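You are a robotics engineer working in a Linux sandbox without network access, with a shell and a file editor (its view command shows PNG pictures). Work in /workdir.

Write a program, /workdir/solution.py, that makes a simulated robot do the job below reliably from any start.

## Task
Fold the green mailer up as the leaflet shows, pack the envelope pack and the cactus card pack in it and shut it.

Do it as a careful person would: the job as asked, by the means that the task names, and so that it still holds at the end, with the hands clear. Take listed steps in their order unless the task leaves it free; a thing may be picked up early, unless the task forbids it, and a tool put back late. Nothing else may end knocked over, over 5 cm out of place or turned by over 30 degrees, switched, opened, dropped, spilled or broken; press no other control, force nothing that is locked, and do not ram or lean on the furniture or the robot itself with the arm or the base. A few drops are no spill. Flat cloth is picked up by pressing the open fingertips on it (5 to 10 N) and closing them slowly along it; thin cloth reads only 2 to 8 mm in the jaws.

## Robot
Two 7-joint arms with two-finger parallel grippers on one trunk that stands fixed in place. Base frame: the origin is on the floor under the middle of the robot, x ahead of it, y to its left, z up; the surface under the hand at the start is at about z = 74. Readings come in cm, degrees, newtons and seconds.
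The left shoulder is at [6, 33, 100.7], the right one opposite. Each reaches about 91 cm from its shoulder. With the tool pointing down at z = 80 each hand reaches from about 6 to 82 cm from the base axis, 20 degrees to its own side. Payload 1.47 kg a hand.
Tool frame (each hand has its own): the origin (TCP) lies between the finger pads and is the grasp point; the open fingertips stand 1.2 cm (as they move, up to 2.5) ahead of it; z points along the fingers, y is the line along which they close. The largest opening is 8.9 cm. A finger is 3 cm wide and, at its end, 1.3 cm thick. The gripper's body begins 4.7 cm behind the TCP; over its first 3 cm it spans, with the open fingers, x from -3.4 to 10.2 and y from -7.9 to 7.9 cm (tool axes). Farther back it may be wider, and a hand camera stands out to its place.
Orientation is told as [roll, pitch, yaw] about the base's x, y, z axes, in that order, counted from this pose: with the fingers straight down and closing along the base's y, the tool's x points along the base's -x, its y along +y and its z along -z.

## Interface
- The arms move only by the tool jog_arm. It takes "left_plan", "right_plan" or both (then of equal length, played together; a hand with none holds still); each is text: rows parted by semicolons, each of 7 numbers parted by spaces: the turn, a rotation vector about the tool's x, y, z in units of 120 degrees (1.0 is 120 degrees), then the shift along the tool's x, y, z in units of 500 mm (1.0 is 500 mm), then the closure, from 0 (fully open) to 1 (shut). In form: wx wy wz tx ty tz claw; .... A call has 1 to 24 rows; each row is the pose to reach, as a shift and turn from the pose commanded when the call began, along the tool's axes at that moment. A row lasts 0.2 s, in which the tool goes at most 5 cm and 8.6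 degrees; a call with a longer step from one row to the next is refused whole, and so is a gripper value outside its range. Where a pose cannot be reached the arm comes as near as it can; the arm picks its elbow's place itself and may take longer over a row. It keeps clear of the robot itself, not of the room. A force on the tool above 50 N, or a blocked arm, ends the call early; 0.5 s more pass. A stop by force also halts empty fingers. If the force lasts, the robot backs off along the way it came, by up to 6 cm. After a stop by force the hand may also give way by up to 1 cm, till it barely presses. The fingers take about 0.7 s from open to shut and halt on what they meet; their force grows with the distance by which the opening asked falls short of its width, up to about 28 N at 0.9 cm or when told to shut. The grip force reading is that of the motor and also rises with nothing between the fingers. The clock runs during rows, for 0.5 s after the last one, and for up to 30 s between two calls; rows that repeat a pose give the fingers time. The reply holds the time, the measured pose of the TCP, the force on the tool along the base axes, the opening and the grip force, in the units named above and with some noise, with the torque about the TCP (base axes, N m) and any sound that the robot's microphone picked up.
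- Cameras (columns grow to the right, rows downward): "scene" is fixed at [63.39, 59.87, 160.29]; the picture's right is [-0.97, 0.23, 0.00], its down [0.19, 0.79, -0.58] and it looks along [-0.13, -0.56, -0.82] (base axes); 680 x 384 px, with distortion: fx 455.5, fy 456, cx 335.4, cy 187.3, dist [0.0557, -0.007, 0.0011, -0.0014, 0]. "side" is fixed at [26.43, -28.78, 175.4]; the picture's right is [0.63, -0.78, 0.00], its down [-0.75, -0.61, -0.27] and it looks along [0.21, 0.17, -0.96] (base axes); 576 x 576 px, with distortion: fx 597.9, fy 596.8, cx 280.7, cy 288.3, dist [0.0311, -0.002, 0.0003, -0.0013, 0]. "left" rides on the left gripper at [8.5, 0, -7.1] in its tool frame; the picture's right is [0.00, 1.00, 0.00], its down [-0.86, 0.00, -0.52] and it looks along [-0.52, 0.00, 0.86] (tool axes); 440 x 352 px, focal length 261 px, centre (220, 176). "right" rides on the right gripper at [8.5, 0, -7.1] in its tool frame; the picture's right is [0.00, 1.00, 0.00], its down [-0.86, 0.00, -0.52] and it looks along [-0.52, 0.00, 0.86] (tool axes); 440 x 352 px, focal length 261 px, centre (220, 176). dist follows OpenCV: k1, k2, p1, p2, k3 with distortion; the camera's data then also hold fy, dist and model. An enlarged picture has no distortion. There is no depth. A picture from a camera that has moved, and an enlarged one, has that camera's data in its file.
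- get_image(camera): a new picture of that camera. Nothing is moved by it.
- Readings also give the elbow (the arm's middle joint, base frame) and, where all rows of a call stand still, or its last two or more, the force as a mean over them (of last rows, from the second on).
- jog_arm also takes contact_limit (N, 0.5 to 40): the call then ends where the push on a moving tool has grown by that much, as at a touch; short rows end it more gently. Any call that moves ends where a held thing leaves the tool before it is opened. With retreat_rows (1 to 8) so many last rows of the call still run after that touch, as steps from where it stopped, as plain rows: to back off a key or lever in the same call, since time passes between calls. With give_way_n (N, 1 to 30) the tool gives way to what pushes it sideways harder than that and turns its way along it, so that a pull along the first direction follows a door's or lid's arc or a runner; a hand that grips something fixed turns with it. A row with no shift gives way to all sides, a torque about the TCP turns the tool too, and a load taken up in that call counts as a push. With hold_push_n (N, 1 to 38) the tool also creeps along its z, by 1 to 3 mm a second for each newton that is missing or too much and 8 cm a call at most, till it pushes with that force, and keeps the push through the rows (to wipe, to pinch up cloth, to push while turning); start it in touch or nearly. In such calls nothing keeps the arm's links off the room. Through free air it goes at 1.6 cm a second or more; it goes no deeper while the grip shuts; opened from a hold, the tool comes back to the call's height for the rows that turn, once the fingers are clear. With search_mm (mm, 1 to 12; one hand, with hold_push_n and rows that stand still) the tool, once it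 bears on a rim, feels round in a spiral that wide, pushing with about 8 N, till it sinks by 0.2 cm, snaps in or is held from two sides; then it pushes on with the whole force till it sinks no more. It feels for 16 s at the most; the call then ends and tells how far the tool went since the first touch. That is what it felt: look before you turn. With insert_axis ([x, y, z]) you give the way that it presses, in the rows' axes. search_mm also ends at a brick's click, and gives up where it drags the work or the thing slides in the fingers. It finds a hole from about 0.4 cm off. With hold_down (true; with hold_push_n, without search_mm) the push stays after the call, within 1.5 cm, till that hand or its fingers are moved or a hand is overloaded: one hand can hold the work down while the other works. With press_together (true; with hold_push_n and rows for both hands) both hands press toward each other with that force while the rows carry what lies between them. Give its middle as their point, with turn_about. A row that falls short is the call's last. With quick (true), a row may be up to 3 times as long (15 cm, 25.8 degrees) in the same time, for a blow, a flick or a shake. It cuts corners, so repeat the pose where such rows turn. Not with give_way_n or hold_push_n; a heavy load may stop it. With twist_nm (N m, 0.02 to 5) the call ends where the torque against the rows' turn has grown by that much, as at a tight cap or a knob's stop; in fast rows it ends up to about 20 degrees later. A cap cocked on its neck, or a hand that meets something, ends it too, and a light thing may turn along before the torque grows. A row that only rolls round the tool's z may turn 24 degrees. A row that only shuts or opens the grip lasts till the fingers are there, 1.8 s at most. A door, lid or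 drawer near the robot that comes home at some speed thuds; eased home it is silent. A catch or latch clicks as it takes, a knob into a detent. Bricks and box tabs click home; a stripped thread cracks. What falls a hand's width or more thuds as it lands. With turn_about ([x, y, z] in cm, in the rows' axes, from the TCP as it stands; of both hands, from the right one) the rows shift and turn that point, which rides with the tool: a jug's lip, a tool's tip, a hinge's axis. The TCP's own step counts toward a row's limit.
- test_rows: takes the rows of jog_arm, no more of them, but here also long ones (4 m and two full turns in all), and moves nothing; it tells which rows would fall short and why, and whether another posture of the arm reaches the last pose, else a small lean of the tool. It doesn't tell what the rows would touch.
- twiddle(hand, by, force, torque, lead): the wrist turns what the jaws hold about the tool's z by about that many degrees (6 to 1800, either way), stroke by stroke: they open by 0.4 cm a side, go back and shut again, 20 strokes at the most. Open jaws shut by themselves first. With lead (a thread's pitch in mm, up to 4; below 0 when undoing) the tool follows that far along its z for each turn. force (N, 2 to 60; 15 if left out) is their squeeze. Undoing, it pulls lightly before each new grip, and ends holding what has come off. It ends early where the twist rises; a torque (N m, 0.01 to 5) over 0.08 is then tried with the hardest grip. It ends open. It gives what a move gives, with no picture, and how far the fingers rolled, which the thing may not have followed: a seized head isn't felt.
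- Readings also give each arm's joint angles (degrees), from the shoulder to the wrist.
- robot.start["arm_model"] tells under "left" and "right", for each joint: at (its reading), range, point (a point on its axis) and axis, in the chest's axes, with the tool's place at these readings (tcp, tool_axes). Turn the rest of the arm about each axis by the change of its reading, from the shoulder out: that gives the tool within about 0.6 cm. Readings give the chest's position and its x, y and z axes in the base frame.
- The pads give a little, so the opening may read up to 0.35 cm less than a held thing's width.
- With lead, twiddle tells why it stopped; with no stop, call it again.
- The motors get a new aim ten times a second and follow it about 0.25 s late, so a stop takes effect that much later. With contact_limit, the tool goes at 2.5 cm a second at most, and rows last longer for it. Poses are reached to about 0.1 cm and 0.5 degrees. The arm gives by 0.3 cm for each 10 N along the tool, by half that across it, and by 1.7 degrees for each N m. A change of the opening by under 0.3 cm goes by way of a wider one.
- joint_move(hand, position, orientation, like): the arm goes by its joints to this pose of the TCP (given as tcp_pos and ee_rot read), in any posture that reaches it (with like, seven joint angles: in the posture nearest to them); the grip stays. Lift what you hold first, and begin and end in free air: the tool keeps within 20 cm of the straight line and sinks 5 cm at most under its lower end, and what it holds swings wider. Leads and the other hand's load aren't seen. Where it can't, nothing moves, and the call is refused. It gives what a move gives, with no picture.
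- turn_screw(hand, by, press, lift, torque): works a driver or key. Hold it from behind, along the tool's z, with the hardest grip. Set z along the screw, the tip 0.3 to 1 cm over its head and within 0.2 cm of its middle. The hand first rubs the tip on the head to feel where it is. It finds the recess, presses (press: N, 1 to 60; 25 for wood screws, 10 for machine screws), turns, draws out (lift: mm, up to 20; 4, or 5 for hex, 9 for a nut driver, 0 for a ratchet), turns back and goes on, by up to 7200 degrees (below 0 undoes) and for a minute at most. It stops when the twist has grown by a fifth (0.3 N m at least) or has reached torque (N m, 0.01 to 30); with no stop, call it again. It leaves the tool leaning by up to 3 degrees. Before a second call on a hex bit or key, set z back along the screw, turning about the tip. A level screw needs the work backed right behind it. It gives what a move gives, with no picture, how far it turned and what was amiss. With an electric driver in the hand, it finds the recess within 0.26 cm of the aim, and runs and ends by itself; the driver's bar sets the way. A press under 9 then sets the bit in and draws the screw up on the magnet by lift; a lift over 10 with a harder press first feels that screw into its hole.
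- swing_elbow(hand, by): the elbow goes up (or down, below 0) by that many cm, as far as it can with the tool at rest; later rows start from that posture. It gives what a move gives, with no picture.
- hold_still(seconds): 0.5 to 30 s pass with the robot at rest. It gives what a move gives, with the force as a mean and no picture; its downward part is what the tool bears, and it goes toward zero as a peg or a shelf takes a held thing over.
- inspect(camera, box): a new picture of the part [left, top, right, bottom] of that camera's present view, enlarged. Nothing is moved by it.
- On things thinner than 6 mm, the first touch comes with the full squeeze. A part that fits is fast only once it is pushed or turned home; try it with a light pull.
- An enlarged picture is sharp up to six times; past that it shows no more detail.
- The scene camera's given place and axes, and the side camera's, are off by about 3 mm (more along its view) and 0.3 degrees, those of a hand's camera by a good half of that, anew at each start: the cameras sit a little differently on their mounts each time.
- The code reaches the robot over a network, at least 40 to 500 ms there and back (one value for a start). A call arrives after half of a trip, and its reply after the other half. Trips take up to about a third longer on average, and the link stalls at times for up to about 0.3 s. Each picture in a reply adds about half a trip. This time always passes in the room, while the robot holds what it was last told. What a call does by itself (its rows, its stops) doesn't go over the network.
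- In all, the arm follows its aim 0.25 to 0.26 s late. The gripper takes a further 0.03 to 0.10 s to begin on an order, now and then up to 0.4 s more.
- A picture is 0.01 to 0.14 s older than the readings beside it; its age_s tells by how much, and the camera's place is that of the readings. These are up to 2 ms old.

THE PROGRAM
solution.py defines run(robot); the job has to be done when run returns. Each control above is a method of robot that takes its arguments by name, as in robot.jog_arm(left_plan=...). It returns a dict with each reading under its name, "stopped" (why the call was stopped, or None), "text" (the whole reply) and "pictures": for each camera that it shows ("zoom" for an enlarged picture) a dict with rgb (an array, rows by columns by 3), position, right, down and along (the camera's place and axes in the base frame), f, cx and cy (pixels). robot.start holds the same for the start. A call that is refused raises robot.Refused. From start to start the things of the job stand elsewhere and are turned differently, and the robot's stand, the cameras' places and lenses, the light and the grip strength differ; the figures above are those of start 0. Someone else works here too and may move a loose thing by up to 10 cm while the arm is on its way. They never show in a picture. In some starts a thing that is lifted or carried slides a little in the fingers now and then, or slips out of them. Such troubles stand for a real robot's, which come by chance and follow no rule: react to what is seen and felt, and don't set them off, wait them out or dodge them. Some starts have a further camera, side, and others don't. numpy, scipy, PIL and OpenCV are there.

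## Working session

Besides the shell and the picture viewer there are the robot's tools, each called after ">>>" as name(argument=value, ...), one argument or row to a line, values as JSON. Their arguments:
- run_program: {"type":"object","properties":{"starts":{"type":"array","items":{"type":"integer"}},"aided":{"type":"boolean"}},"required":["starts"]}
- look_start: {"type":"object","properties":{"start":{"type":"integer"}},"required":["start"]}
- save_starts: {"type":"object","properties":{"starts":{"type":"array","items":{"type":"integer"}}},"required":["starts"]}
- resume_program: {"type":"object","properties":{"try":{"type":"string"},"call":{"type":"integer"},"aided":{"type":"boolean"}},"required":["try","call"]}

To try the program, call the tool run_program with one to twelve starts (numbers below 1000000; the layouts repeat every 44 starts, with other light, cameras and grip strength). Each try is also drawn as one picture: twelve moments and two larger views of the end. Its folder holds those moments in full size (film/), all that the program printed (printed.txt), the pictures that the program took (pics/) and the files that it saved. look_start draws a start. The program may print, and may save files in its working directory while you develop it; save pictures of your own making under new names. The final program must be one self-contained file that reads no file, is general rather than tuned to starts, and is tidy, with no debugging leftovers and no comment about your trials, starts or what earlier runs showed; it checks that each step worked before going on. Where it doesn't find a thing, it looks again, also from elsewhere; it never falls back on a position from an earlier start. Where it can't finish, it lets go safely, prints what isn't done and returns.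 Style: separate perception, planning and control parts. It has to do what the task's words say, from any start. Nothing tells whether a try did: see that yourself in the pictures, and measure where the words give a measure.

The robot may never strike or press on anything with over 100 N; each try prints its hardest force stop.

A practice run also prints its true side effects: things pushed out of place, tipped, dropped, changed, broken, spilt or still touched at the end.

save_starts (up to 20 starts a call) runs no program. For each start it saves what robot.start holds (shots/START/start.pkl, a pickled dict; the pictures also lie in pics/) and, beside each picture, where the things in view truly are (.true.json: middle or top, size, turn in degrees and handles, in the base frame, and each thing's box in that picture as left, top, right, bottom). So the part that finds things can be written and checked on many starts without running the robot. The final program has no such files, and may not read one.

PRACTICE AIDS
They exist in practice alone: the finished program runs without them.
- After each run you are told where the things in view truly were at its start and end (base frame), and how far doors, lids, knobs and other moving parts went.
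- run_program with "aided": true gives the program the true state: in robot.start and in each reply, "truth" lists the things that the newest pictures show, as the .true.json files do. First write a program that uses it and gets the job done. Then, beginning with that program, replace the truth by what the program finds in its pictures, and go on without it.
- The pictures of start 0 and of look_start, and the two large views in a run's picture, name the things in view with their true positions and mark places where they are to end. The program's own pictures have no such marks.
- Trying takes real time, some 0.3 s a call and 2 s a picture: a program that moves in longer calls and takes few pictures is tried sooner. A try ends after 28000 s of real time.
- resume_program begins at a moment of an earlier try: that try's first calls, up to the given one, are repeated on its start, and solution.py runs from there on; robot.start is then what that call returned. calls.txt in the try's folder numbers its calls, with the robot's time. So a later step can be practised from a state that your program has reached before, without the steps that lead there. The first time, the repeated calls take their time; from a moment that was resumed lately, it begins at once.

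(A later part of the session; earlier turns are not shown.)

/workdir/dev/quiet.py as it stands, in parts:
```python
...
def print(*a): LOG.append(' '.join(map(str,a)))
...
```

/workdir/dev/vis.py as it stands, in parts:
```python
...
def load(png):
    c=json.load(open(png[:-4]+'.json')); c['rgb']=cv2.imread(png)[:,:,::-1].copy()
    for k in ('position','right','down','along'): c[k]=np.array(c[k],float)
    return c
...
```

View /workdir/v/a.png

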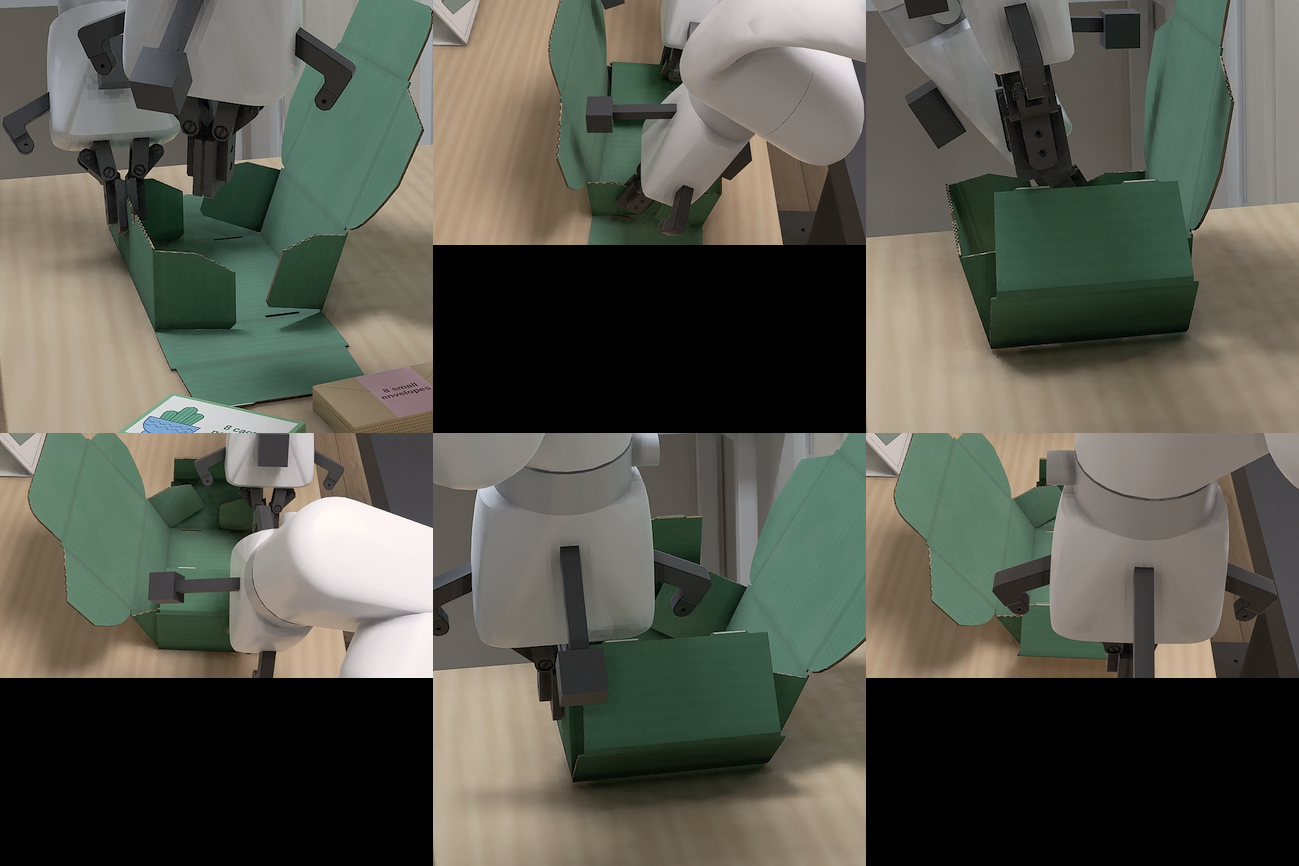

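```bash
cd /workdir && cat dev/geo.py dev/ctl.py
```

```text
import math
import re

import cv2
import numpy as np
from scipy import ndimage, optimize
from scipy.spatial.transform import Rotation

# ---------------------------------------------------------------- geometry

X, Y, Z = np.eye(3)
TOOL_DOWN = np.diag([-1.0, 1.0, -1.0])
HANDS = ("left", "right")
FULL_OPENING = 8.9


def sin(deg):
    return math.sin(math.radians(deg))


def cos(deg):
    return math.cos(math.radians(deg))


def wrap(deg):
    return (deg + 180.0) % 360.0 - 180.0


def rot(axis, deg):
    """Rotation matrix about a unit axis."""
    x, y, z = axis
    k = np.array([[0, -z, y], [z, 0, -x], [-y, x, 0]])
    return np.eye(3) + sin(deg) * k + (1 - cos(deg)) * k @ k


def turn_between(a, b):
    return math.degrees(math.acos(min(1.0, max(-1.0, (np.trace(a.T @ b) - 1) / 2))))


def tip_ahead(opening):
    """How far the fingertips stand ahead of the TCP; the fingers swing on links."""
    return -1.75 + math.sqrt(4.2 ** 2 - (opening / 2 - 1.45) ** 2) + 0.25 * max(0.0, 1 - opening / 4)


class Pose:
    """A pose of a hand: TCP, tool axes as columns, and the opening of the jaws."""

    def __init__(self, pos, axes, opening):
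        self.pos, self.axes, self.opening = np.array(pos, float), axes, opening

    def moved(self, shift):
        return Pose(self.pos + shift, self.axes, self.opening)

    def opened(self, opening):
        return Pose(self.pos, self.axes, opening)

    def tip(self):
        return self.pos + tip_ahead(self.opening) * self.axes[:, 2]


class Frame:
    """A frame that stands on the table. For the mailer: u right, v to the lid, w up."""

    def __init__(self, x, y, z, yaw):
        self.origin, self.yaw, self.axes = np.array([x, y, z], float), yaw, rot(Z, yaw)

    def world(self, points):
        return np.asarray(points, float) @ self.axes.T + self.origin

    def local(self, points):
        return (np.asarray(points, float) - self.origin) @ self.axes

    def pose(self, point, camera, lean=0.0, towards=0.0, opening=0.0, at=(0.0, 0.0)):
        """The pose that puts the spot `at` (tool x, y) of the fingertips on `point`.

        The hand's camera sticks out to the bearing `camera`; the hand then leans
        by `lean` degrees from the vertical to the bearing `towards`.
        """
        axes = self.axes @ rot((-sin(towards), cos(towards), 0), lean) @ rot(Z, camera + 180) @ TOOL_DOWN
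        return Pose(self.world(point) - axes @ (at[0], at[1], tip_ahead(opening)), axes, opening)


# ---------------------------------------------------------------- the mailer

CARD = 0.15
WALL_V, WALL_H = 5.85, 6.0
EAR_U, SIDE_U, ROLL_U, INNER_U, FLAP_END = 8.85, 9.07, 15.08, 15.56, 21.5
LID_V, TUCK_V, TUCK_END, WING_U = 11.85, 23.35, 28.75, 8.26


def mailer_panels():
    """name: (parent, point on the hinge, hinge axis, outline in the flat blank)."""
    def both(half):
        return half + [(-u, v) for u, v in half[::-1]]

    panels = {
        "base": (None, None, None, both([(SIDE_U, -WALL_V), (SIDE_U, WALL_V)])),
        "front": ("base", (0, -WALL_V), -X, both([(1.1, -LID_V), (EAR_U, -LID_V), (EAR_U, -WALL_V)])
                  + [(-0.8, -11.05), (0, -10.75), (0.8, -11.05)]),
        "back": ("base", (0, WALL_V), X, both([(EAR_U, WALL_V), (EAR_U, LID_V)])),
        "lid": ("back", (0, LID_V), X, both([(WING_U, LID_V), (WING_U, TUCK_V)])),
        "tuck": ("lid", (0, TUCK_V), X, both([(7.82, TUCK_V), (7.82, 26.7), (7.65, 27.5), (7.2, 28.15),
                                              (6.55, 28.6), (5.75, TUCK_END)])),
    }
    ear = [(EAR_U, 6.05), (13.9, 6.05), (14.35, 6.5), (14.35, 10.1), (11.9, 11.42), (EAR_U, 11.68)]
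    wing = [(WING_U, 12.05), (9.1, 12.2), (9.9, 12.55), (10.9, 13.25), (11.9, 14.35), (12.75, 15.65),
            (13.48, 17.0), (13.48, 21.0), (WING_U, 22.85)]
    for side, s in (("left", -1), ("right", 1)):
        for name, parent, hinge, outline in (
                ("front ear", "front", EAR_U, [(u, -v) for u, v in ear]),
                ("back ear", "back", EAR_U, ear),
                ("outer", "base", SIDE_U, [(SIDE_U, -5.92), (ROLL_U, -5.92), (ROLL_U, 5.92), (SIDE_U, 5.92)]),
                ("top", side + " outer", ROLL_U, [(ROLL_U, -5.65), (INNER_U, -5.65), (INNER_U, 5.65), (ROLL_U, 5.65)]),
                ("inner", side + " top", INNER_U, [(INNER_U, -5.65), (FLAP_END, -5.33), (FLAP_END, 5.33), (INNER_U, 5.65)]),
                ("wing", "lid", WING_U, wing)):
            panels[side + " " + name] = (parent, (s * hinge, 0), -s * Y, [(s * u, v) for u, v in outline])
    return panels


PANELS = mailer_panels()


def folded(angles):
    """name: (rotation, shift) of each panel in the mailer's frame, for these hinge angles."""
    placed = {}
    for name, (parent, point, axis, _) in PANELS.items():
        if parent is None:
            placed[name] = (np.eye(3), np.array([0, 0, CARD / 2]))
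        else:
            turn, hinge = rot(axis, angles.get(name, 0.0)), np.array([point[0], point[1], 0.0])
            r, t = placed[parent]
            placed[name] = (r @ turn, t + r @ (hinge - turn @ hinge))
    return placed


def outlines(angles):
    """name: corners of each panel in the mailer's frame, for these hinge angles."""
    return {name: np.array(PANELS[name][3]) @ r[:, :2].T + t for name, (r, t) in folded(angles).items()}


# ---------------------------------------------------------------- control

ROW_TIME, ROWS_PER_CALL = 0.2, 24
SHOULDERS = {"left": np.array([6.0, 33.0, 100.7]), "right": np.array([6.0, -33.0, 100.7])}
WRIST_BEHIND = 24.5


class Failed(Exception):
    """A step didn't work."""


def other(hand):
    return HANDS[1 - HANDS.index(hand)]


def blend(a, b, share):
    turn = Rotation.from_matrix(a.axes.T @ b.axes).as_rotvec()
    return Pose(a.pos + share * (b.pos - a.pos), a.axes @ Rotation.from_rotvec(share * turn).as_matrix(),
                a.opening + share * (b.opening - a.opening))


def lean_and_bearing(axes):
    """Splits an orientation into its lean (a rotation vector) and the camera's bearing."""
    normal = np.cross(-Z, axes[:, 2])
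    size = np.linalg.norm(normal)
    lean = normal * math.atan2(size, -axes[2, 2]) / max(size, 1e-9)
    camera = Rotation.from_rotvec(-lean).apply(axes[:, 0])
    return lean, math.degrees(math.atan2(camera[1], camera[0]))


def arm_bearing(hand, pose):
    reach = pose.pos - WRIST_BEHIND * pose.axes[:, 2] - SHOULDERS[hand]
    return math.degrees(math.atan2(reach[1], reach[0]))


def wrist_twist(hand, pose):
    """About what the last joint has to turn for this pose; it can't pass 180 degrees."""
    return wrap(lean_and_bearing(pose.axes)[1] - arm_bearing(hand, pose))


class Arms:
    """Plays lists of poses on the two arms and keeps track of what they were last told."""

    def __init__(self, robot):
        self.robot, self.reading = robot, robot.start
        self.aim = {hand: self.measured(hand) for hand in HANDS}
        self.fixes = dict.fromkeys(HANDS, 0)
        self.heard = ""

    def measured(self, hand):
        axes = Rotation.from_euler("xyz", self.reading[hand + "_ee_rot"], degrees=True).as_matrix() @ TOOL_DOWN
        return Pose(self.reading[hand + "_tcp_pos"], axes, min(FULL_OPENING, self.reading[hand + "_grip_width"]))

    def force(self, hand):
        return np.array(self.reading.get(hand + "_mean force", self.reading[hand + "_ft_force"]), float)

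    def wait(self, seconds):
        self.reading = self.robot.hold_still(seconds=seconds)

    def move(self, paths, speed=20.0, spin=40.0, carrying=False, **options):
        """Takes each hand through its poses (cm/s, degrees/s). Returns why it stopped early, or None."""
        rows = self._rows(paths, speed * ROW_TIME, spin * ROW_TIME)
        self.heard = ""
        while rows:
            count = 1
            while count < min(len(rows), ROWS_PER_CALL) and self._in_range(rows[count]):
                count += 1
            stop = self._call(rows[:count], options)
            if stop and "left the tool" in stop and not carrying:
                # Fingertips that only pressed on the card count as holding it.
                done = re.search(r"row (\d+)", stop)
                rest = rows[min(count, int(done.group(1))) - 1 if done else count - 1:]
                rows = self._rows({hand: [row[hand] for row in rest] for hand in paths},
                                  speed * ROW_TIME, spin * ROW_TIME)
            elif stop:
                return stop
            else:
                rows = rows[count:]
        return None

    def go(self, hand, *poses, **options):
        """Moves one hand where nothing should stop it."""
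        stop = self.move({hand: poses}, **options)
        if stop:
            raise Failed(f"the {hand} arm was stopped: {stop}")

    def _rows(self, paths, step, turn):
        rows, last = [], {hand: self.aim[hand] for hand in paths}
        for goals in zip(*paths.values()):
            goal = dict(zip(paths, goals))
            count = max(1, *(math.ceil(max(np.linalg.norm(goal[h].pos - last[h].pos) / step,
                                           turn_between(goal[h].axes, last[h].axes) / turn) - 1e-3) for h in paths))
            rows += [{h: blend(last[h], goal[h], (i + 1) / count) for h in paths} for i in range(count)]
            last = goal
        return rows

    def _in_range(self, row):
        return all(np.linalg.norm(pose.pos - self.aim[hand].pos) < 49
                   and turn_between(pose.axes, self.aim[hand].axes) < 118 for hand, pose in row.items())

    def _row_text(self, hand, pose):
        start = self.aim[hand]
        turn = Rotation.from_matrix(start.axes.T @ pose.axes).as_rotvec(degrees=True) / 120
        shift = start.axes.T @ (pose.pos - start.pos) / 50
        closure = min(1.0, max(0.0, 1 - pose.opening / FULL_OPENING))
        return " ".join(f"{value:.5f}" for value in (*turn, *shift, closure))

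    def _call(self, rows, options):
        plans = {hand + "_plan": "; ".join(self._row_text(hand, row[hand]) for row in rows) for hand in rows[0]}
        self.reading = self.robot.jog_arm(**plans, **options)
        self.heard += self.reading["text"]
        stop = self.reading["stopped"]
        for hand, goal in rows[-1].items():
            now = self.measured(hand).opened(goal.opening)
            short = (f"{hand} hand out of reach" in self.reading["text"]
                     and (np.linalg.norm(now.pos - goal.pos) > 1.5 or turn_between(now.axes, goal.axes) > 4))
            if stop or short or "hold_push_n" in options:
                self.aim[hand], self.fixes[hand] = now, 0
                if short and not stop and "hold_push_n" not in options:
                    stop = "out of reach"
            elif np.linalg.norm(self.force(hand)) < 2 and self.fixes[hand] < 6:
                # After a stop the commanded pose is known only roughly; free moves pin it down again.
                self.fixes[hand] += 1
                self.aim[hand] = blend(goal, now, 1 / self.fixes[hand])
            else:
                self.aim[hand] = goal
        return stop

    def swing(self, hand, goal):
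        """Poses on the straight way to the goal, turned the way round that the wrist allows."""
        start = self.aim[hand]
        (lean0, bearing), (lean1, _) = lean_and_bearing(start.axes), lean_and_bearing(goal.axes)
        joint = self.reading[hand + "_joint angles"][6] * (1 if hand == "left" else -1)
        twist = wrist_twist(hand, start)
        if np.linalg.norm(lean0) < 0.7:
            twist = joint + wrap(twist - joint)
        turn = wrist_twist(hand, goal) - twist + wrap(arm_bearing(hand, goal) - arm_bearing(hand, start))
        count = max(1, math.ceil(max(np.linalg.norm(goal.pos - start.pos) / 4.8,
                                     (math.hypot(turn, math.degrees(np.linalg.norm(lean1 - lean0)))) / 7.8)))
        return [Pose(start.pos + s * (goal.pos - start.pos),
                     Rotation.from_rotvec(lean0 + s * (lean1 - lean0)).as_matrix()
                     @ rot(Z, bearing + s * turn + 180) @ TOOL_DOWN,
                     start.opening + s * (goal.opening - start.opening)) for s in np.arange(1, count + 1) / count]

    def travel(self, hand, goal, height):
        """Goes up to that height, over to the goal and down to it."""
        start = self.aim[hand]
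        if start.pos[2] < height - 0.5:
            self.go(hand, start.moved(Z * (height - start.pos[2])), speed=24)
        above = goal.moved(Z * max(0.0, height - goal.pos[2]))
        self.go(hand, *self.swing(hand, above), goal, speed=24.5, spin=42.5)

    def touch(self, hand, goal, limit=3.0, speed=1.2):
        """Creeps toward the goal; tells whether something was met on the way."""
        return bool(self.move({hand: [goal]}, speed=speed, contact_limit=limit))

    def press(self, hand, newtons, depth=1.5):
        """Lowers the fingertips on what is under them and leans on it. Returns the pose of first touch."""
        if not self.touch(hand, self.aim[hand].moved(-Z * depth)):
            raise Failed(f"the {hand} hand found nothing to press on")
        touched = self.measured(hand)
        for _ in range(4):
            missing = newtons - self.force(hand)[2]
            if abs(missing) < 0.25 * newtons:
                break
            deeper = self.aim[hand].moved(-Z * 0.026 * missing)
            self.go(hand, deeper, deeper, deeper, speed=1.2)
        return touched
```

```bash
cd /workdir && cat dev/plan.py dev/dbg.py dev/st.py dev/walls.py dev/e12.py; cat mk.sh lg.sh zs.py
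```

```text
# ---------------------------------------------------------------- planning

RIGHT, BACK, LEFT, FRONT = 0.0, 90.0, 180.0, 270.0
OVERFOLD = 141.0


def direction(bearing):
    return np.array([cos(bearing), sin(bearing), 0.0])


def wall_push(box, bearing, along, out, up, lean):
    """A shut finger that comes from the side `bearing`, with its leading edge `out` from the middle."""
    point = out * direction(bearing) + along * direction(bearing + 90) + up * Z
    return box.pose(point, bearing, lean, bearing, at=(-1.5, 0))


def wall_arc(box, bearing, along, angles, radius=4.7):
    """The finger's way on the outside of the front or back wall as that turns through the angles."""
    return [wall_push(box, bearing, along, WALL_V + radius * cos(a) + CARD / 2 * sin(a),
                      CARD / 2 + radius * sin(a) - CARD / 2 * cos(a), np.interp(a, (30, 70, 115), (25, 42, 24)))
            for a in angles]


def under_the_lid(box, along):
    """From beside the overhanging tuck flap, up under the lid and in to the back wall."""
    return [wall_push(box, BACK, along, *spot) for spot in (
        (32.0, 4.0, 55), (32.0, -2.3, 55), (26.2, -2.3, 55), (26.0, 1.5, 58), (24.0, 8.0, 65), (20.0, 10.5, 68),
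        (15.9, 9.8, 66), (12.3, 7.8, 58), (9.8, 5.9, 48))]


SIGN = {"left": -1, "right": 1}
FINGER = np.array([(x, y * half, -back) for x in (-1.5, 1.5) for y in (-1, 1)
                   for half, back in ((0.65, 0.0), (1.25, 0.9), (1.25, 2.5))])


def mirrored(side, bearing):
    """Bearings are given for the mailer's right side."""
    return bearing if side == "right" else 180 - bearing


def against(box, angles, panel, spot, camera, lean, towards, gap=0.0):
    """A shut finger whose flank lies on the outer face of a panel, at that spot of the flat blank."""
    turn, shift = folded(angles)[panel]
    outward = -turn[:, 2]
    axes = box.axes.T @ box.pose((0, 0, 0), camera, lean, towards).axes
    standoff = -(FINGER @ axes.T @ outward).min() + CARD / 2 + gap
    return box.pose(turn[:, :2] @ spot + shift + standoff * outward, camera, lean, towards)


def ear_push(box, angles, side, end, angle, gap=0.0):
    name = f"{side} {end} ear"
    if end == "front":
        spot, camera, lean, towards = (EAR_U + 3.4, -8.8), -30.0, 10.0, 10.0
    else:
        spot = (EAR_U + np.interp(angle, (0, 90), (4.2, 3.2)), 8.7)
        camera = towards = np.interp(angle, (0, 60, 150), (0, -25, -58))
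        lean = np.interp(angle, (0, 60, 150), (44, 42, 30))
    return against(box, {**angles, name: angle}, name, (SIGN[side] * spot[0], spot[1]),
                   mirrored(side, camera), lean, mirrored(side, towards), gap)


def wall_grip(box, side, opening=0.0):
    """The jaws across the front wall, near that side's end of it."""
    outward = mirrored(side, RIGHT)
    return box.pose((SIGN[side] * 4.3, -WALL_V, 3.0), outward, 26, outward, 1.5).opened(opening)


def rocked(box, pose, side, angle):
    """A pose carried along as the box is rocked about the foot of that side."""
    foot, turn = box.world((SIGN[side] * SIDE_U, 0, 0)), rot(box.axes[:, 1], SIGN[side] * angle)
    return Pose(foot + turn @ (pose.pos - foot), turn @ pose.axes, pose.opening)


def flap_pose(box, side, out, up, lean, opening, finger):
    """The jaws across a side flap; the place is that of the tip of the "inner" or the "outer" finger."""
    sign = SIGN[side]
    upright = box.pose((0, 0, 0), BACK, 6, FRONT).axes
    axes = rot(box.axes[:, 1], sign * lean) @ upright
    edge = sign * (opening / 2 if finger == "outer" else -opening / 2 - 0.65)
    return Pose(box.world((sign * out, -2.6, up)) - axes @ (0, edge, tip_ahead(opening)), axes, opening)


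def flap_lift(box, side):
    return [flap_pose(box, side, *spot, "inner") for spot in (
        (24.0, 1.9, 35, 0), (19.4, 1.9, 35, 0), (18.2, 4.5, 42, 0), (16.0, 6.8, 50, 1.5), (13.0, 8.0, 55, 4.0))]


def flap_roll(box, side):
    return [flap_pose(box, side, *spot, "outer") for spot in (
        (12.3, 3.8, 58, 4.6), (9.35, 3.8, 58, 4.6), (9.3, 4.2, 30, 4.0), (9.3, 3.6, 10, 3.6), (9.3, 2.6, 0, 2.4),
        (9.3, 2.4, 0, 1.2))]


np.set_printoptions(precision=2, suppress=True, linewidth=200)
TRUTH, SEEN = {}, {}
def truth(reply):
    T = {t['name'].replace('green mailer ', ''): t for t in reply.get('truth', [])}
    TRUTH.update(T)
    return T
def short(n): return ''.join(w[0] for w in n.split()) if ' ' in n else n
def state(reply):
    T = truth(reply); m = T.get('green mailer', {})
    out = ''
    p = (m.get('centre'), m.get('yaw'), m.get('tilt'))
    if m and (SEEN.get('p') is None or np.abs(np.r_[p[0], p[1] / 5, p[2] / 5] - SEEN['p']).max() > .25):
        SEEN['p'] = np.r_[p[0], p[1] / 5, p[2] / 5]; out = '%s %s %s ' % p
    for n, t in T.items():
        if 'now' in t and abs(t['now'] - SEEN.get(n, 0)) > 1.5: SEEN[n] = t['now']; out += '%s=%.0f ' % (short(n), t['now'])
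    return out
def true_frame(A, cams=('side', 'scene')):
    for cam in cams:
        try: T = truth(A.robot.get_image(camera=cam))
        except A.robot.Refused: continue
        if 'green mailer' in T: break
    m = T['green mailer']; yaw = m['yaw']
    for n, off in (('back wall', 0), ('front wall', 180), ('left outer wall', -90), ('right outer wall', 90)):
        if n in T and min(abs(T[n]['axis'][0]), abs(T[n]['axis'][1])) < .5:
            yaw = wrap(math.degrees(math.atan2(T[n]['axis'][1], T[n]['axis'][0])) + off); break
    return Frame(m['centre'][0], m['centre'][1], 74.0, yaw)
def note(A):
    return ' | '.join(l[:140] for l in A.reading['text'].split('\n') if not l.startswith(('t:', 'left_', 'right_', 'chest')) and 'joints allow' not in l and 'stops so far' not in l and l.strip())
def show(A, B, tag, hands=HANDS, joints=False):
    s = '%s t=%.0f' % (tag, A.reading['t'])
    for h in hands:
        s += ' %s%s F%s w%.1f' % (h[0].upper(), B.local(A.measured(h).tip()).round(1), (B.axes.T @ A.force(h)).round(1), A.reading[h + '_grip_width'])
        if joints: s += ' ' + str(np.round(A.reading[h + '_joint angles']).astype(int))
    print(s, state(A.reading), note(A))
def snap(A, B, cam='side', span=26, centre=(0, 0, 5)):
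    c = A.robot.start['pictures'].get(cam) or A.robot.get_image(camera=cam)['pictures'][cam]
    d = B.world(centre) - np.array(c['position']); z = d @ np.array(c['along'])
    x, y = c['f'] * (d @ np.array(c['right'])) / z + c['cx'], c['f'] * (d @ np.array(c['down'])) / z + c['cy']
    r = c['f'] * span / z; H, W = c['rgb'].shape[:2]
    reply = A.robot.inspect(camera=cam, box=[int(max(0, x - r)), int(max(0, y - r)), int(min(W, x + r)), int(min(H, y + r))])
    print('   snap', state(reply))
def resume(robot):
    pics=robot.start.get('pictures',{}); robot.start=robot.hold_still(seconds=.5); robot.start['pictures']={}
    A=Arms(robot); truth(robot.start)
    for h in HANDS:
        if A.aim[h].opening<.5: A.aim[h]=A.aim[h].opened(0)
    return A
def drag(A,goal):
    for k in range(6):
        B=true_frame(A); turn=wrap(goal.yaw-B.yaw); print('drag',B.origin,B.yaw)
        if abs(turn)<5 and np.linalg.norm(B.origin-goal.origin)<.8: return B
        at=(0,17.5,CARD) if abs(turn)>25 else (0,9,CARD)
        share=min(1,50/max(abs(turn),1))
        mid=Frame(*(B.origin+share*(goal.origin-B.origin)),B.yaw+share*turn)
        cam=min((90,270),key=lambda c:abs(wrist_twist('left',B.pose(at,c+turn*share*.7))))
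        p=B.pose(at,cam,opening=FULL_OPENING)
        A.travel('left',p.moved(Z*.6),80); A.press('left',10); dz=A.aim['left'].pos[2]-p.pos[2]
        path=[]
        for s in np.linspace(0,1,7)[1:]:
            G=Frame(*(B.origin+s*share*(goal.origin-B.origin)),B.yaw+s*share*turn)
            path.append(Pose(p.pos+1.15*(G.pose(at,cam,opening=FULL_OPENING).pos-p.pos)+Z*dz,rot(Z,1.4*s*share*turn)@p.axes,FULL_OPENING))
        print(A.move({'left':path},speed=5,spin=25,hold_push_n=10))
        A.go('left',A.aim['left'].moved(Z*3))
    return true_frame(A)

def back_wall(A):
    B=true_frame(A)
    path=under_the_lid(B,2)
    A.travel('left',path[0],92)
    hold=B.pose((-2,-4.9,CARD),FRONT,32,FRONT,6.0,at=(1.5,0))
    A.travel('right',hold.moved(Z*.8),90); A.press('right',16); show(A,B,'hold',joints=True)
    for p in path[1:]:
        A.go('left',p,speed=10); show(A,B,'lid',['left'])
    for a in ((70,80,90),(100,110,120),(130,136,141,141,141)):
        A.go('left',*wall_arc(B,BACK,2,a),speed=6); show(A,B,'arc%d'%a[-1])
    A.wait(20)
    A.go('left',*wall_arc(B,BACK,2,(130,110,90,75)),wall_push(B,BACK,2,13,5,42),speed=10); show(A,B,'back')
    A.go('right',A.aim['right'].moved(Z*3),A.aim['right'].moved(B.axes@(0,-12,10)))
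    A.go('left',wall_push(B,BACK,2,22,10,42))

UP = {'back': 81, 'front': 90}
def park(A,h,B):
    A.travel(h,B.pose((SIGN[h]*26,-3,22),mirrored(h,RIGHT)),102)
def front_wall(A):
    B=true_frame(A)
    hold=B.pose((9.5,1.4,CARD),FRONT,6,FRONT,FULL_OPENING)
    A.travel('left',hold.moved(Z*.8),103); A.press('left',22); show(A,B,'hold',joints=True)
    u=3
    A.travel('right',wall_push(B,FRONT,-u,13.0,.8,0),88)
    for k in range(2):
        A.go('right',wall_push(B,FRONT,-u,12.8+.5*k,.6,0),speed=8)
        t=A.press('right',0); z=B.local(t.tip())[2]; show(A,B,'down',['right'])
        print(A.move({'right':[wall_push(B,FRONT,-u,11.55-.15*k,z,0)]*3},speed=2.5,hold_push_n=2)); show(A,B,'slid')
        r=5.65-.15*k
        A.go('right',*[wall_push(B,FRONT,-u,WALL_V+r*cos(a),z+r*sin(a),0) for a in range(5,46,5)],speed=4); show(A,B,'arc')
        A.go('right',wall_push(B,FRONT,-u,13.5,4,0),speed=8); show(A,B,'off',['right'])
    u=-6
    A.go('right',wall_push(B,FRONT,u,14,2.5,25),wall_push(B,FRONT,u,13,1.6,25),wall_push(B,FRONT,u,10.4,1.6,25),speed=6); show(A,B,'under',['right'])
    for a in ((30,45,60),(70,80,90,100,110,120),(130,136,141,141,141)):
        A.go('right',*wall_arc(B,FRONT,u,a),speed=6); show(A,B,'arc%d'%a[-1],['right'])
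    A.wait(20); show(A,B,'held')
    A.go('right',*wall_arc(B,FRONT,u,(130,110,90,75)),wall_push(B,FRONT,u,13,5,42),speed=10); show(A,B,'back',['right'])
    A.go('left',A.aim['left'].moved(Z*12))
    A.travel('right',Frame(35,-30,74,0).pose((0,0,22),270),96)
def carry(A,G):
    B=true_frame(A)
    grip=lambda F,o:F.pose((2,-WALL_V,3),RIGHT,opening=1.5).opened(o)
    A.travel('left',grip(B,4),92); A.go('left',grip(B,0)); show(A,B,'gripped',['left'])
    A.go('left',*[grip(Frame(*(B.origin+s*(G.origin-B.origin)),B.yaw+s*wrap(G.yaw-B.yaw)),0) for s in np.linspace(0,1,7)[1:]],speed=12,spin=30)
    A.go('left',grip(G,4)); A.go('left',grip(G,4).moved(Z*8)); show(A,G,'carried',['left'])
def grip_wall(A,B,h):
    g=wall_grip(B,h,4); A.travel(h,g.moved(-6*g.axes[:,2]),95); A.go(h,g,speed=10); A.go(h,g.opened(0)); show(A,B,'grip',[h],True)
def release(A,B,h):
    g=A.aim[h].opened(4); A.go(h,g); A.go(h,g.moved(-7*g.axes[:,2]))
def ears(A,B,h):
    for end in ('back','front'):
        first=ear_push(B,UP,h,end,0,1.2)
        A.travel(h,first.moved(-8*first.axes[:,2]),90); A.go(h,first,speed=12)
        A.go(h,*[ear_push(B,UP,h,end,a) for a in (0,20,40,60,80,100,120,135,150,150,150)],speed=8); show(A,B,end+' ear',[h],True)
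        p=ear_push(B,UP,h,end,80); A.go(h,*[ear_push(B,UP,h,end,a) for a in (120,100,80)],p.moved(-8*p.axes[:,2]),speed=12); show(A,B,'off',[h])
def flap(A,B,h):
    o=other(h); g=A.aim[o]; lift=flap_lift(B,h)
    A.travel(h,lift[0].moved(Z*5),92); A.go(h,lift[0],speed=8)
    A.go(o,rocked(B,g,o,11),speed=5,spin=15); show(A,B,'rocked')
    A.go(h,lift[1],speed=8); show(A,B,'under',[h])
    A.move({h:[lift[2]],o:[g]},speed=5,spin=15); show(A,B,'down')
    for p in lift[3:]+flap_roll(B,h):
        A.go(h,p,speed=6,spin=30); show(A,B,'flap',[h])
    snap(A,B,span=16)
    A.go(h,flap_pose(B,h,9.05,2.4,0,0.5,'outer').opened(0)); A.wait(.5); show(A,B,'pinch')
    A.go(h,A.aim[h].opened(3)); A.go(h,A.aim[h].moved(Z*8)); show(A,B,'off',[h])
    snap(A,B,span=16)
def chain_push(B,along,hinge,angle,radius,lean):
    return wall_push(B,BACK,along,hinge+radius*cos(angle),radius*sin(angle),lean)
def back_wall(A):
    B=true_frame(A); u=-2
    path=[wall_push(B,BACK,u,*s) for s in ((32,4,55),(32,-2.3,55),(26.2,-2.3,55),(26,1.5,58),(24,9,68),(20.5,10.2,72))]
    A.travel('left',path[0],92)
    hold=B.pose((2,-8.3,CARD),FRONT,32,FRONT,6.0,at=(1.5,0))
    A.travel('right',hold.moved(Z*.8),90); A.press('right',14); show(A,B,'hold',['right'])
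    A.go('left',*path[1:],speed=10); show(A,B,'lid',['left'])
    tip=lambda a:chain_push(B,u,-WALL_V,a,np.interp(a,(21,70,88),(28.2,27.8,27.5)),np.interp(a,(21,45,70,88),(72,72,58,52)))
    for a in ((28,35,42,49,56,63,70),(76,82,88)):
        A.go('left',*map(tip,a),speed=14); show(A,B,'tip',['left'])
    A.go('left',*map(tip,(80,70,60,50,40,30)),wall_push(B,BACK,u,19.4,8.6,64),speed=16); show(A,B,'down',['left'])
    inner=hold.moved(B.axes@(0,4.1,0))
    A.go('right',hold.moved(Z*2.5),inner.moved(Z*2.5),inner.moved(Z*.9),speed=7); show(A,B,'free',['right'])
    A.press('right',15); show(A,B,'hold',['right'],True)
    up=lambda a:chain_push(B,u,WALL_V,a,np.interp(a,(32,100),(16,16.6)),np.interp(a,(32,60,100),(64,64,50)))
    for a in ((40,50,60,70),(80,90,100)):
        A.go('left',*map(up,a),speed=10); show(A,B,'up',['left'])
    A.go('left',chain_push(B,u,WALL_V,97,10,44),*wall_arc(B,BACK,u,(95,)),speed=8); show(A,B,'slid',['left'])
    for a in ((100,110,120),(130,136,141,141,141)):
        A.go('left',*wall_arc(B,BACK,u,a),speed=6); show(A,B,'arc%d'%a[-1],['left'])
    A.wait(20); show(A,B,'held')
    A.go('left',*wall_arc(B,BACK,u,(130,110,90,75)),wall_push(B,BACK,u,13,5,42),speed=10); show(A,B,'back',['left'])
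    A.go('right',A.aim['right'].moved(Z*3),A.aim['right'].moved(B.axes@(0,-10,12)))
    A.go('left',wall_push(B,BACK,u,22,10,42))
def front_wall(A):
    B=true_frame(A); u=-6
    A.travel('right',wall_push(B,FRONT,u,14,1.6,25),88)
    hold=B.pose((9.5,1.4,CARD),FRONT,6,FRONT,FULL_OPENING)
    A.travel('left',hold.moved(Z*.8),103); A.press('left',18); show(A,B,'hold',['left'],joints=True)
    A.go('right',wall_push(B,FRONT,u,10.4,1.6,25),speed=6); show(A,B,'under',['right'])
    for a in ((30,45,60),(70,80,90,100,110,120),(130,136,141,141,141)):
        A.go('right',*wall_arc(B,FRONT,u,a),speed=6); show(A,B,'arc%d'%a[-1],['right'])
    A.wait(20); show(A,B,'held')
    A.go('right',*wall_arc(B,FRONT,u,(130,110,90,75)),wall_push(B,FRONT,u,13,5,42),speed=10); show(A,B,'back',['right'])
    A.go('left',A.aim['left'].moved(Z*12))
    A.travel('right',Frame(35,-30,74,0).pose((0,0,22),270),96)
def tipped(box,pose,angle):
    foot,turn=box.world((0,WALL_V,0)),rot(box.axes[:,0],-angle)
    return Pose(foot+turn@(pose.pos-foot),turn@pose.axes,pose.opening)
def flap_pose(box, side, out, up, lean, opening, finger, v=-3.0):
    sign = SIGN[side]
    upright = box.pose((0, 0, 0), BACK, 10, FRONT).axes
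    axes = rot(box.axes[:, 1], sign * lean) @ upright
    edge = sign * (opening / 2 if finger == "outer" else -opening / 2 - 0.65)
    return Pose(box.world((sign * out, v, up)) - axes @ (0, edge, tip_ahead(opening)), axes, opening)
def arc(B,h,a,op=0,t=0): return tipped(B,flap_pose(B,h,SIDE_U+8.15*cos(a),8.15*sin(a),58,op,'inner'),t)
def lift(A,B,h):
    o=other(h); g=A.aim[o]; T=36
    fp=lambda u,w,t=T:tipped(B,flap_pose(B,h,u,w,58,0,'inner'),t)
    A.travel(h,fp(24.5,3.2,t=0),92)
    A.move({o:[tipped(B,g,a) for a in (12,24,T)],h:[fp(24.5,w,t=t) for w,t in ((1.5,12),(-.6,24),(-2.9,T))]},speed=8,spin=25); show(A,B,'tipped')
    for s in ((17.7,-2.9),(17.3,.6)):
        A.go(h,fp(*s),speed=8); show(A,B,'under',[h])
    A.move({h:[arc(B,h,12,t=24),arc(B,h,20,t=12),arc(B,h,28)],o:[tipped(B,g,a) for a in (24,12,0)]},speed=8,spin=25); show(A,B,'down')
def roll(A,B,h):
    A.go(h,*[arc(B,h,*s) for s in ((40,0),(55,.5),(70,2),(83,3.6),(95,4.6))],speed=6); show(A,B,'up')
    for p in flap_roll(B,h)[1:]:
        A.go(h,p,speed=6,spin=30); show(A,B,'flap',[h])
        if np.linalg.norm(A.force(h))>8: break
    else:
        A.go(h,flap_pose(B,h,9.05,2.4,0,0.5,'outer').opened(0)); show(A,B,'pinch')
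    snap(A,B,'scene',span=14)
    A.go(h,A.aim[h].opened(3)); A.go(h,A.aim[h].moved(Z*8)); show(A,B,'off',[h])
    snap(A,B,span=14)
def ear_hold(A,B,h):
    up=B.pose((SIGN[h]*9.2,2.2,2.4),BACK if h=='left' and 0 else FRONT,20,FRONT,1.0)
    if abs(wrist_twist(h,up))>150: up=B.pose((SIGN[h]*9.2,2.2,2.4),BACK,32,FRONT,1.0)
    p=tipped(B,up,24).opened(4)
    A.travel(h,p.moved(-5*p.axes[:,2]),92); A.go(h,p,speed=8); A.go(h,p.opened(0)); show(A,B,'ear',[h],True)
    A.go(h,*[tipped(B,up,a).opened(0) for a in (16,8,3)],speed=4); show(A,B,'upright',[h])
    A.press(h,9); show(A,B,'pressed',[h])
def run(robot):
    A=resume(robot)
    A.go('right',A.aim['right'].moved(Z*5))
    A.go('left',A.aim['left'].moved((-2,14,0.1)),speed=10)
    B=true_frame(A); show(A,B,'slid')
    lift(A,B,'right')
    A.go('right',*[arc(B,'right',a) for a in (40,55,70,55,40,33)],speed=8)
    release(A,B,'left'); B=true_frame(A); ear_hold(A,B,'left'); B=true_frame(A)
    roll(A,B,'right')
    park(A,'right',B); release(A,B,'left'); park(A,'left',B); B=true_frame(A); show(A,B,'free',[]); grip_wall(A,B,'right'); B=true_frame(A)
    lift(A,B,'left'); roll(A,B,'left')
    release(A,B,'right'); park(A,'right',B); park(A,'left',B); snap(A,B,'scene',span=14)
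#!/bin/bash
# ./mk.sh a b c  -> solution.py from dev/a.py dev/b.py ...
cd /workdir; for f in "$@"; do cat dev/$f.py; done > solution.py; python3 -c "import ast;ast.parse(open('solution.py').read())"
#!/bin/bash
cd /workdir; d=$(ls -d runs/* | tail -1); n=$(basename $d | cut -d_ -f1); for x in runs/${n}_*; do echo "== $x"; tail -n +${1:-1} $x/log.txt | cut -c1-${2:-190}; done; python3 zs.py ${3:-3} $n 2>/dev/null; date +%H:%M
import glob,sys
from PIL import Image
fs=[f for d in sys.argv[2:] for f in sorted(glob.glob(f'runs/{d}*/pics/*zoom*.png'))]
n=int(sys.argv[1]); w=min(520,1300//n)
im=Image.new('RGB',(w*n,w*((len(fs)+n-1)//n)))
for i,f in enumerate(fs):
    a=Image.open(f); k=w/max(a.size); im.paste(a.resize((int(a.width*k),int(a.height*k)),Image.LANCZOS).point(lambda v:255*(v/255)**.7),(w*(i%n),w*(i//n)))
im.save('v/a.png')
```

```bash
cd /workdir && cat runs/033_start10/log.txt | cut -c1-220; ls runs/033_start10 runs/033_start10/pics runs/033_start10/film
```

```text
slid t=250 L[-3.6 -5.7  3.2] F[-0.2  0.2  1. ] w0.2 R[27.6 -0.8 16.6] F[-0.3  0.1 -1.2] w0.0 [38.9, 20.0, 74.1] -90.0 0 fw=90 lfe=81 lbe=76 bw=71 rfe=74 lid=-6 rbe=66  
tipped t=258 L[-3.7 -1.5  9.5] F[-0.3  0.1  0.5] w0.2 R[25.  -3.3  2.3] F[ 0.6 -0.9 -0.1] w0.0 [40.1, 20.1, 77.5] -90.0 36 bw=64  
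under t=259 R[18.3 -3.2  2.3] F[5.8 0.  0.2] w0.0 [40.2, 20.5, 77.5] -89.0 35 row=2  
under t=260 R[17.7 -1.2  5.3] F[2.6 0.9 0.9] w0.0 [40.1, 20.2, 77.5] -90.0 36 riw=12 rwt=13 row=6  
down t=263 L[-3.4 -5.7  3.5] F[-1.8  2.1  3.8] w0.2 R[16.7 -3.   3.2] F[ 2.9 -0.2 -1. ] w0.0 [39.2, 20.1, 74.2] -90.0 1 fw=87 rwt=19 row=22 rfe=76  
ear t=274 L[-9.2  3.5  3.6] F[-0.1 -0.1  0.1] w0.2 [ 29  -6 -24 158  -8  20  12] [39.0, 20.4, 74.1] -90.0 0 lbe=90 riw=0 rwt=0 row=35 rfe=74  
upright t=278 L[-9.   2.3  2.6] F[-0.2  0.2 -0.1] w0.2 bw=83 fw=80  
pressed t=281 L[-9.1  2.5  2.5] F[-0.7 -3.6 10.2] w0.2 bw=85  
up t=284 L[-8.9  2.2  2.3] F[-0.2 -1.3  8.2] w0.2 R[10.1 -2.9  5.5] F[ 1.6 -1.6  0. ] w4.6 [38.9, 20.6, 74.2] -92.0 1 lbe=92 rwt=9 rfe=91 row=90 riw=6 rbe=90  
flap t=284 R[ 8.3 -3.   5.8] F[ 2.9 -1.8  0.8] w4.7 lbe=93 rwt=26 rfe=99 row=93 riw=11 rbe=121  
flap t=287 R[ 7.4 -2.9  5.6] F[ 1.1 -1.1  5.8] w4.2 [38.7, 20.9, 74.1] -94.0 0 rwt=47 riw=44 rfe=102 rbe=126  
flap t=288 R[ 7.  -2.8  4.8] F[-4.4 -1.6  9.8] w4.0 rwt=30 riw=92 rfe=89 row=89 rbe=89 fw=75  
   snap 
off t=291 R[ 7.6 -3.3 11.2] F[-0.4 -0.2  0. ] w3.5 [38.8, 20.7, 74.1] -92.0 0 riw=51 rfe=74 rwt=24 row=47  
   snap 
free t=303 [39.1, 20.5, 74.1] -90.0 0 lbe=76 rbe=74  
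grip t=307 R[ 4.4 -5.8  3.1] F[-1.   1.2  2.4] w0.2 [ 46  23  15 127  40  11 112] rfe=86 fw=90 row=37 rbe=70 bw=73  
tipped t=314 L[-24.9  -3.3   2.3] F[-0.8 -0.2 -0.1] w0.0 R[ 4.3 -1.7  9.5] F[ 0.5 -0.1  0.4] w0.2 [40.4, 20.5, 77.5] -91.0 36 bw=64  
under t=315 L[-18.3  -3.3   2.3] F[-5.8  0.6 -0.3] w0.0 [40.4, 20.2, 77.5] -90.0 36  
under t=316 L[-17.7  -1.2   5.2] F[-3.3  1.2  0.1] w0.0 liw=12 lwt=12 low=7  
down t=319 L[-16.7  -2.9   3.3] F[-0.6 -1.1 -0.1] w0.0 R[ 4.2 -5.8  3.2] F[0.3 0.5 1.8] w0.2 [39.4, 20.6, 74.2] -91.0 0 liw=6 lwt=8 low=27  
up t=322 L[-10.   -2.9   5.5] F[-2.  -1.4  0.5] w4.6 R[ 4.3 -5.8  3.1] F[1.3 0.  3.5] w0.2 lwt=16 lfe=90 low=90 liw=12 lbe=92  
flap t=322 L[-8.3 -2.9  5.8] F[-3.9  0.7  4.4] w4.8 lwt=35 lfe=93 liw=19 lbe=95  
flap t=324 L[-7.5 -2.7  5.6] F[-1.3  2.3  8.3] w4.3 lwt=18 liw=74 lfe=90 lbe=92  
   snap 
off t=328 L[-7.5 -2.9 13.2] F[-0.1  0.2 -1.1] w3.0 [39.4, 20.8, 75.0] -91.0 5 liw=48 lwt=16 lfe=88 low=58 lbe=76  
   snap 
   snap [39.4, 20.5, 74.1] -91.0 0 liw=44 low=49 lfe=81 rfe=75 row=39 
runs/033_start10:
calls.txt
film
film.png
log.txt
pics
printed.txt
solution.py

runs/033_start10/film:
00_245s.png
01_259s.png
02_273s.png
03_273s.png
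04_288s.png
05_288s.png
06_305s.png
07_322s.png
08_325s.png
09_325s.png
10_337s.png
11_337s.png

runs/033_start10/pics:
155_zoom.json
155_zoom.png
159_side.json
159_side.png
170_side.json
170_side.png
180_side.json
180_side.png
186_scene.json
186_scene.png
187_zoom.json
187_zoom.png
191_side.json
191_side.png
192_zoom.json
192_zoom.png
199_side.json
199_side.png
204_side.json
204_side.png
214_scene.json
214_scene.png
215_zoom.json
215_zoom.png
219_side.json
219_side.png
220_zoom.json
220_zoom.png
227_scene.json
227_scene.png
228_zoom.json
228_zoom.png
```

```bash
cd /workdir && python3 -c "
import json
d=json.load(open('shots/10/pics/000_scene.true.json')) if __import__('os').path.exists('shots/10/pics/000_scene.true.json') else None
print(type(d))
for t in (d if isinstance(d,list) else d.get('things',d)): print(t)
"; ls shots/10 shots/10/pics; ls v | head -80
```

```text
<class 'dict'>
{'name': 'green mailer', 'centre': [43.7, 13.9, 74.1], 'size': [18.1, 11.7, 0.2], 'yaw': -79.0, 'tilt': 0, 'foot_top_z': [74.0, 74.2], 'box': [295, 206, 365, 278]}
{'name': 'envelope pack', 'centre': [49.0, -15.3, 74.8], 'size': [9.2, 5.8, 1.6], 'yaw': -35.0, 'tilt': 0, 'foot_top_z': [74.0, 75.6], 'box': [291, 140, 333, 168]}
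{'name': 'green mailer inside', 'top': [44.1, 14.0, 74.2], 'size': [14.2, 9.1], 'yaw': -79.0}
{'name': 'cactus card pack', 'centre': [37.1, -19.8, 74.9], 'size': [8.8, 5.5, 1.8], 'yaw': -63.0, 'tilt': 0, 'foot_top_z': [74.0, 75.8], 'box': [341, 131, 375, 158]}
{'name': 'mailer leaflet', 'centre': [73.9, -19.0, 87.3], 'size': [42.0, 19.3, 26.5], 'yaw': -90.0, 'tilt': 0, 'foot_top_z': [74.0, 100.5], 'box': [137, 15, 267, 200]}
{'name': 'green mailer front wall', 'centre': [35.1, 12.1, 74.1], 'moves': 'turns', 'axis': [-0.2, 0.98, 0.0], 'pivot': [38.0, 12.7, 74.1], 'now': 0.0, 'shut_open': [90.0, 0.0], 'box': [347, 204, 395, 269]}
{'name': 'green mailer right inner wall', 'centre': [47.4, -4.3, 74.1], 'handles': [[47.8, -6.4, 74.1]], 'moves': 'turns', 'axis': [-0.98, -0.2, 0.0], 'pivot': [46.8, -1.4, 74.1], 'now': 0.0, 'shut_open': [90.0, 0.0], 'box': [292, 173, 340, 193]}
{'name': 'green mailer left front ear', 'centre': [32.9, 23.4, 74.1], 'handles': [[32.9, 25.4, 74.1]], 'moves': 'turns', 'axis': [0.98, 0.2, 0.0], 'pivot': [33.2, 20.8, 74.1], 'now': -0.0, 'shut_open': [90.0, 0.0], 'box': [366, 265, 397, 292]}
{'name': 'green mailer right front ear', 'centre': [37.5, 0.9, 74.1], 'handles': [[38.3, -1.0, 74.1]], 'moves': 'turns', 'axis': [-0.98, -0.2, 0.0], 'pivot': [36.7, 3.4, 74.1], 'now': -0.0, 'shut_open': [90.0, 0.0], 'box': [344, 189, 372, 207]}
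{'name': 'green mailer left outer wall', 'centre': [41.3, 25.7, 74.1], 'moves': 'turns', 'axis': [0.98, 0.2, 0.0], 'pivot': [41.9, 22.8, 74.1], 'now': -0.0, 'shut_open': [90.0, 0.0], 'box': [304, 270, 373, 306]}
{'name': 'green mailer right outer wall', 'centre': [46.1, 2.0, 74.1], 'moves': 'turns', 'axis': [-0.98, -0.2, 0.0], 'pivot': [45.5, 5.0, 74.1], 'now': -0.0, 'shut_open': [90.0, 0.0], 'box': [292, 189, 347, 213]}
{'name': 'green mailer right wall top', 'centre': [46.8, -1.1, 74.1], 'moves': 'turns', 'axis': [-0.98, -0.2, 0.0], 'pivot': [46.7, -0.9, 74.1], 'now': 0.0, 'shut_open': [90.0, 0.0], 'box': [293, 188, 341, 195]}
{'name': 'green mailer back wall', 'centre': [52.4, 15.6, 74.1], 'moves': 'turns', 'axis': [0.2, -0.98, 0.0], 'pivot': [49.4, 15.0, 74.1], 'now': -0.0, 'shut_open': [90.0, 0.0], 'box': [267, 213, 304, 282]}
{'name': 'green mailer left wall top', 'centre': [40.6, 28.9, 74.1], 'moves': 'turns', 'axis': [0.98, 0.2, 0.0], 'pivot': [40.7, 28.7, 74.1], 'now': 0.0, 'shut_open': [90.0, 0.0], 'box': [309, 296, 372, 306]}
{'name': 'green mailer left back ear', 'centre': [49.9, 26.8, 74.1], 'handles': [[49.1, 28.8, 74.1]], 'moves': 'turns', 'axis': [0.98, 0.2, 0.0], 'pivot': [50.7, 24.3, 74.1], 'now': 0.0, 'shut_open': [90.0, 0.0], 'box': [272, 277, 306, 305]}
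{'name': 'green mailer left inner wall', 'centre': [40.0, 32.0, 74.1], 'handles': [[39.6, 34.2, 74.1]], 'moves': 'turns', 'axis': [0.98, 0.2, 0.0], 'pivot': [40.6, 29.1, 74.1], 'now': 0.0, 'shut_open': [90.0, 0.0], 'box': [309, 297, 379, 337]}
shots/10:
pics
start.pkl

shots/10/pics:
000_left.json
000_left.png
000_left.true.json
000_right.json
000_right.png
000_right.true.json
000_scene.json
000_scene.png
000_scene.true.json
000_side.json
000_side.png
000_side.true.json
a.png
b.png
```

```bash
cd /workdir && grep -nE "(fw|bw|front wall|back wall)[=: ]+1[4-9][0-9]" runs/*/printed.txt runs/*/log.txt | cut -c1-330 | head -40
```

```text
runs/009_start10/printed.txt:20:fold 150 t=74.3 L[-2.85 -3.48  1.7 ] F[ 0.2 -4.2  6.3] [44.1, 14.4, 74.1] -81.0 0 fw=145 lfe=-13 rfe=-13 
runs/011_start10/printed.txt:14:fold 142 t=69.7 L[-2.78 -3.1   3.56] F[-1.3 -3.   2.7] [44.9, 14.5, 74.1] -82.0 0 fw=143 lfe=-10 rfe=-10 
runs/011_start10/printed.txt:16:fold 148 t=76.7 L[-2.69 -2.86  3.06] F[ 0.7 -5.3  5.1] [44.9, 14.5, 74.1] -82.0 0 fw=148 lfe=-22 rfe=-22 
runs/011_start10/printed.txt:18:fold 154 t=84.2 L[-2.73 -2.67  2.63] F[-1.3 -6.6  6.5] [44.9, 14.5, 74.1] -82.0 0 fw=153 lfe=-38 rfe=-38 
runs/011_start10/printed.txt:19:     [44.9, 14.5, 74.1] -82.0 0 fw=154 lfe=-39 rfe=-39
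runs/011_start10/printed.txt:21:fold 160 t=92.2 L[-2.79 -2.27  2.09] F[-0.1 -5.1  5.2] [44.9, 14.5, 74.1] -82.0 0 fw=160 lfe=-67 rfe=-67 
runs/011_start10/printed.txt:23:fold 167 t=100.5 L[-2.84 -2.23  1.7 ] F[-1.3 -8.  10.6] [44.9, 14.5, 74.1] -82.0 0 fw=164 lfe=-75 rfe=-75 
runs/011_start10/printed.txt:25:fold 174 t=109.4 L[-2.86 -2.14  1.48] F[ -4.8 -13.9  21. ] [44.9, 14.6, 74.1] -82.0 0 fw=166 lfe=-79 rfe=-79 
runs/011_start10/printed.txt:26:     [44.9, 14.6, 74.1] -82.0 0 fw=166 lfe=-79 rfe=-79
runs/016_start10/printed.txt:21:arc141 t=82 L[-2.1  3.7  2.5] F[-2.7  4.5  5.6] w0.0 R[-2.1 -3.9  0.8] F[-1.3 -3.  11.8] w6.1 [39.7, 15.2, 74.1] 1.0 0 bw=140 fw=1 lid=-15 lbe=-4 tf=-2 rbe=-4 
runs/016_start10/printed.txt:22:   snap [39.7, 15.2, 74.1] 1.0 0 bw=140 fw=1 lid=-15 lbe=-4 tf=-2 rbe=-4
runs/016_start10/printed.txt:23:held t=103 L[-2.1  3.7  2.5] F[-1.8  4.   4.7] w0.0 R[-2.1 -3.9  0.8] F[-1.3 -3.  11.8] w6.1 [39.7, 15.2, 74.1] 1.0 0 bw=140 fw=1 lid=-15 lbe=-4 tf=-2 rbe=-4 
runs/027_start10/log.txt:19:arc141 t=103 L[2.  3.8 2.3] F[-1.7  7.   5.6] w0.0 [40.3, 15.2, 74.1] 3.0 0 bw=141 fw=22 lid=-22 rbe=-6 lbe=-6 
runs/027_start10/log.txt:20:held t=123 L[2.  3.8 2.4] F[-0.7  5.3  4.9] w0.0 R[ 2.  -2.9  0.8] F[-1.7 -2.3 10.9] w6.1 [40.4, 15.2, 74.1] 3.0 0 bw=142 fw=22 lid=-23 rbe=-8 lbe=-8 
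runs/027_start10/log.txt:26:arc141 t=149 R[-6.  -3.6  2.6] F[-0.9 -3.1  2.3] w0.0 [40.4, 15.2, 74.1] 2.0 0 rfe=-5 lfe=-5 fw=140 bw=79 
runs/027_start10/log.txt:27:held t=169 L[9.6 1.1 0.3] F[-3.5  1.7 15.4] w9.0 R[-6.  -3.5  2.6] F[ 0.4 -2.2  1.7] w0.0 [40.4, 15.2, 74.1] 2.0 0 rfe=-6 lfe=-6 fw=141 bw=79 
```

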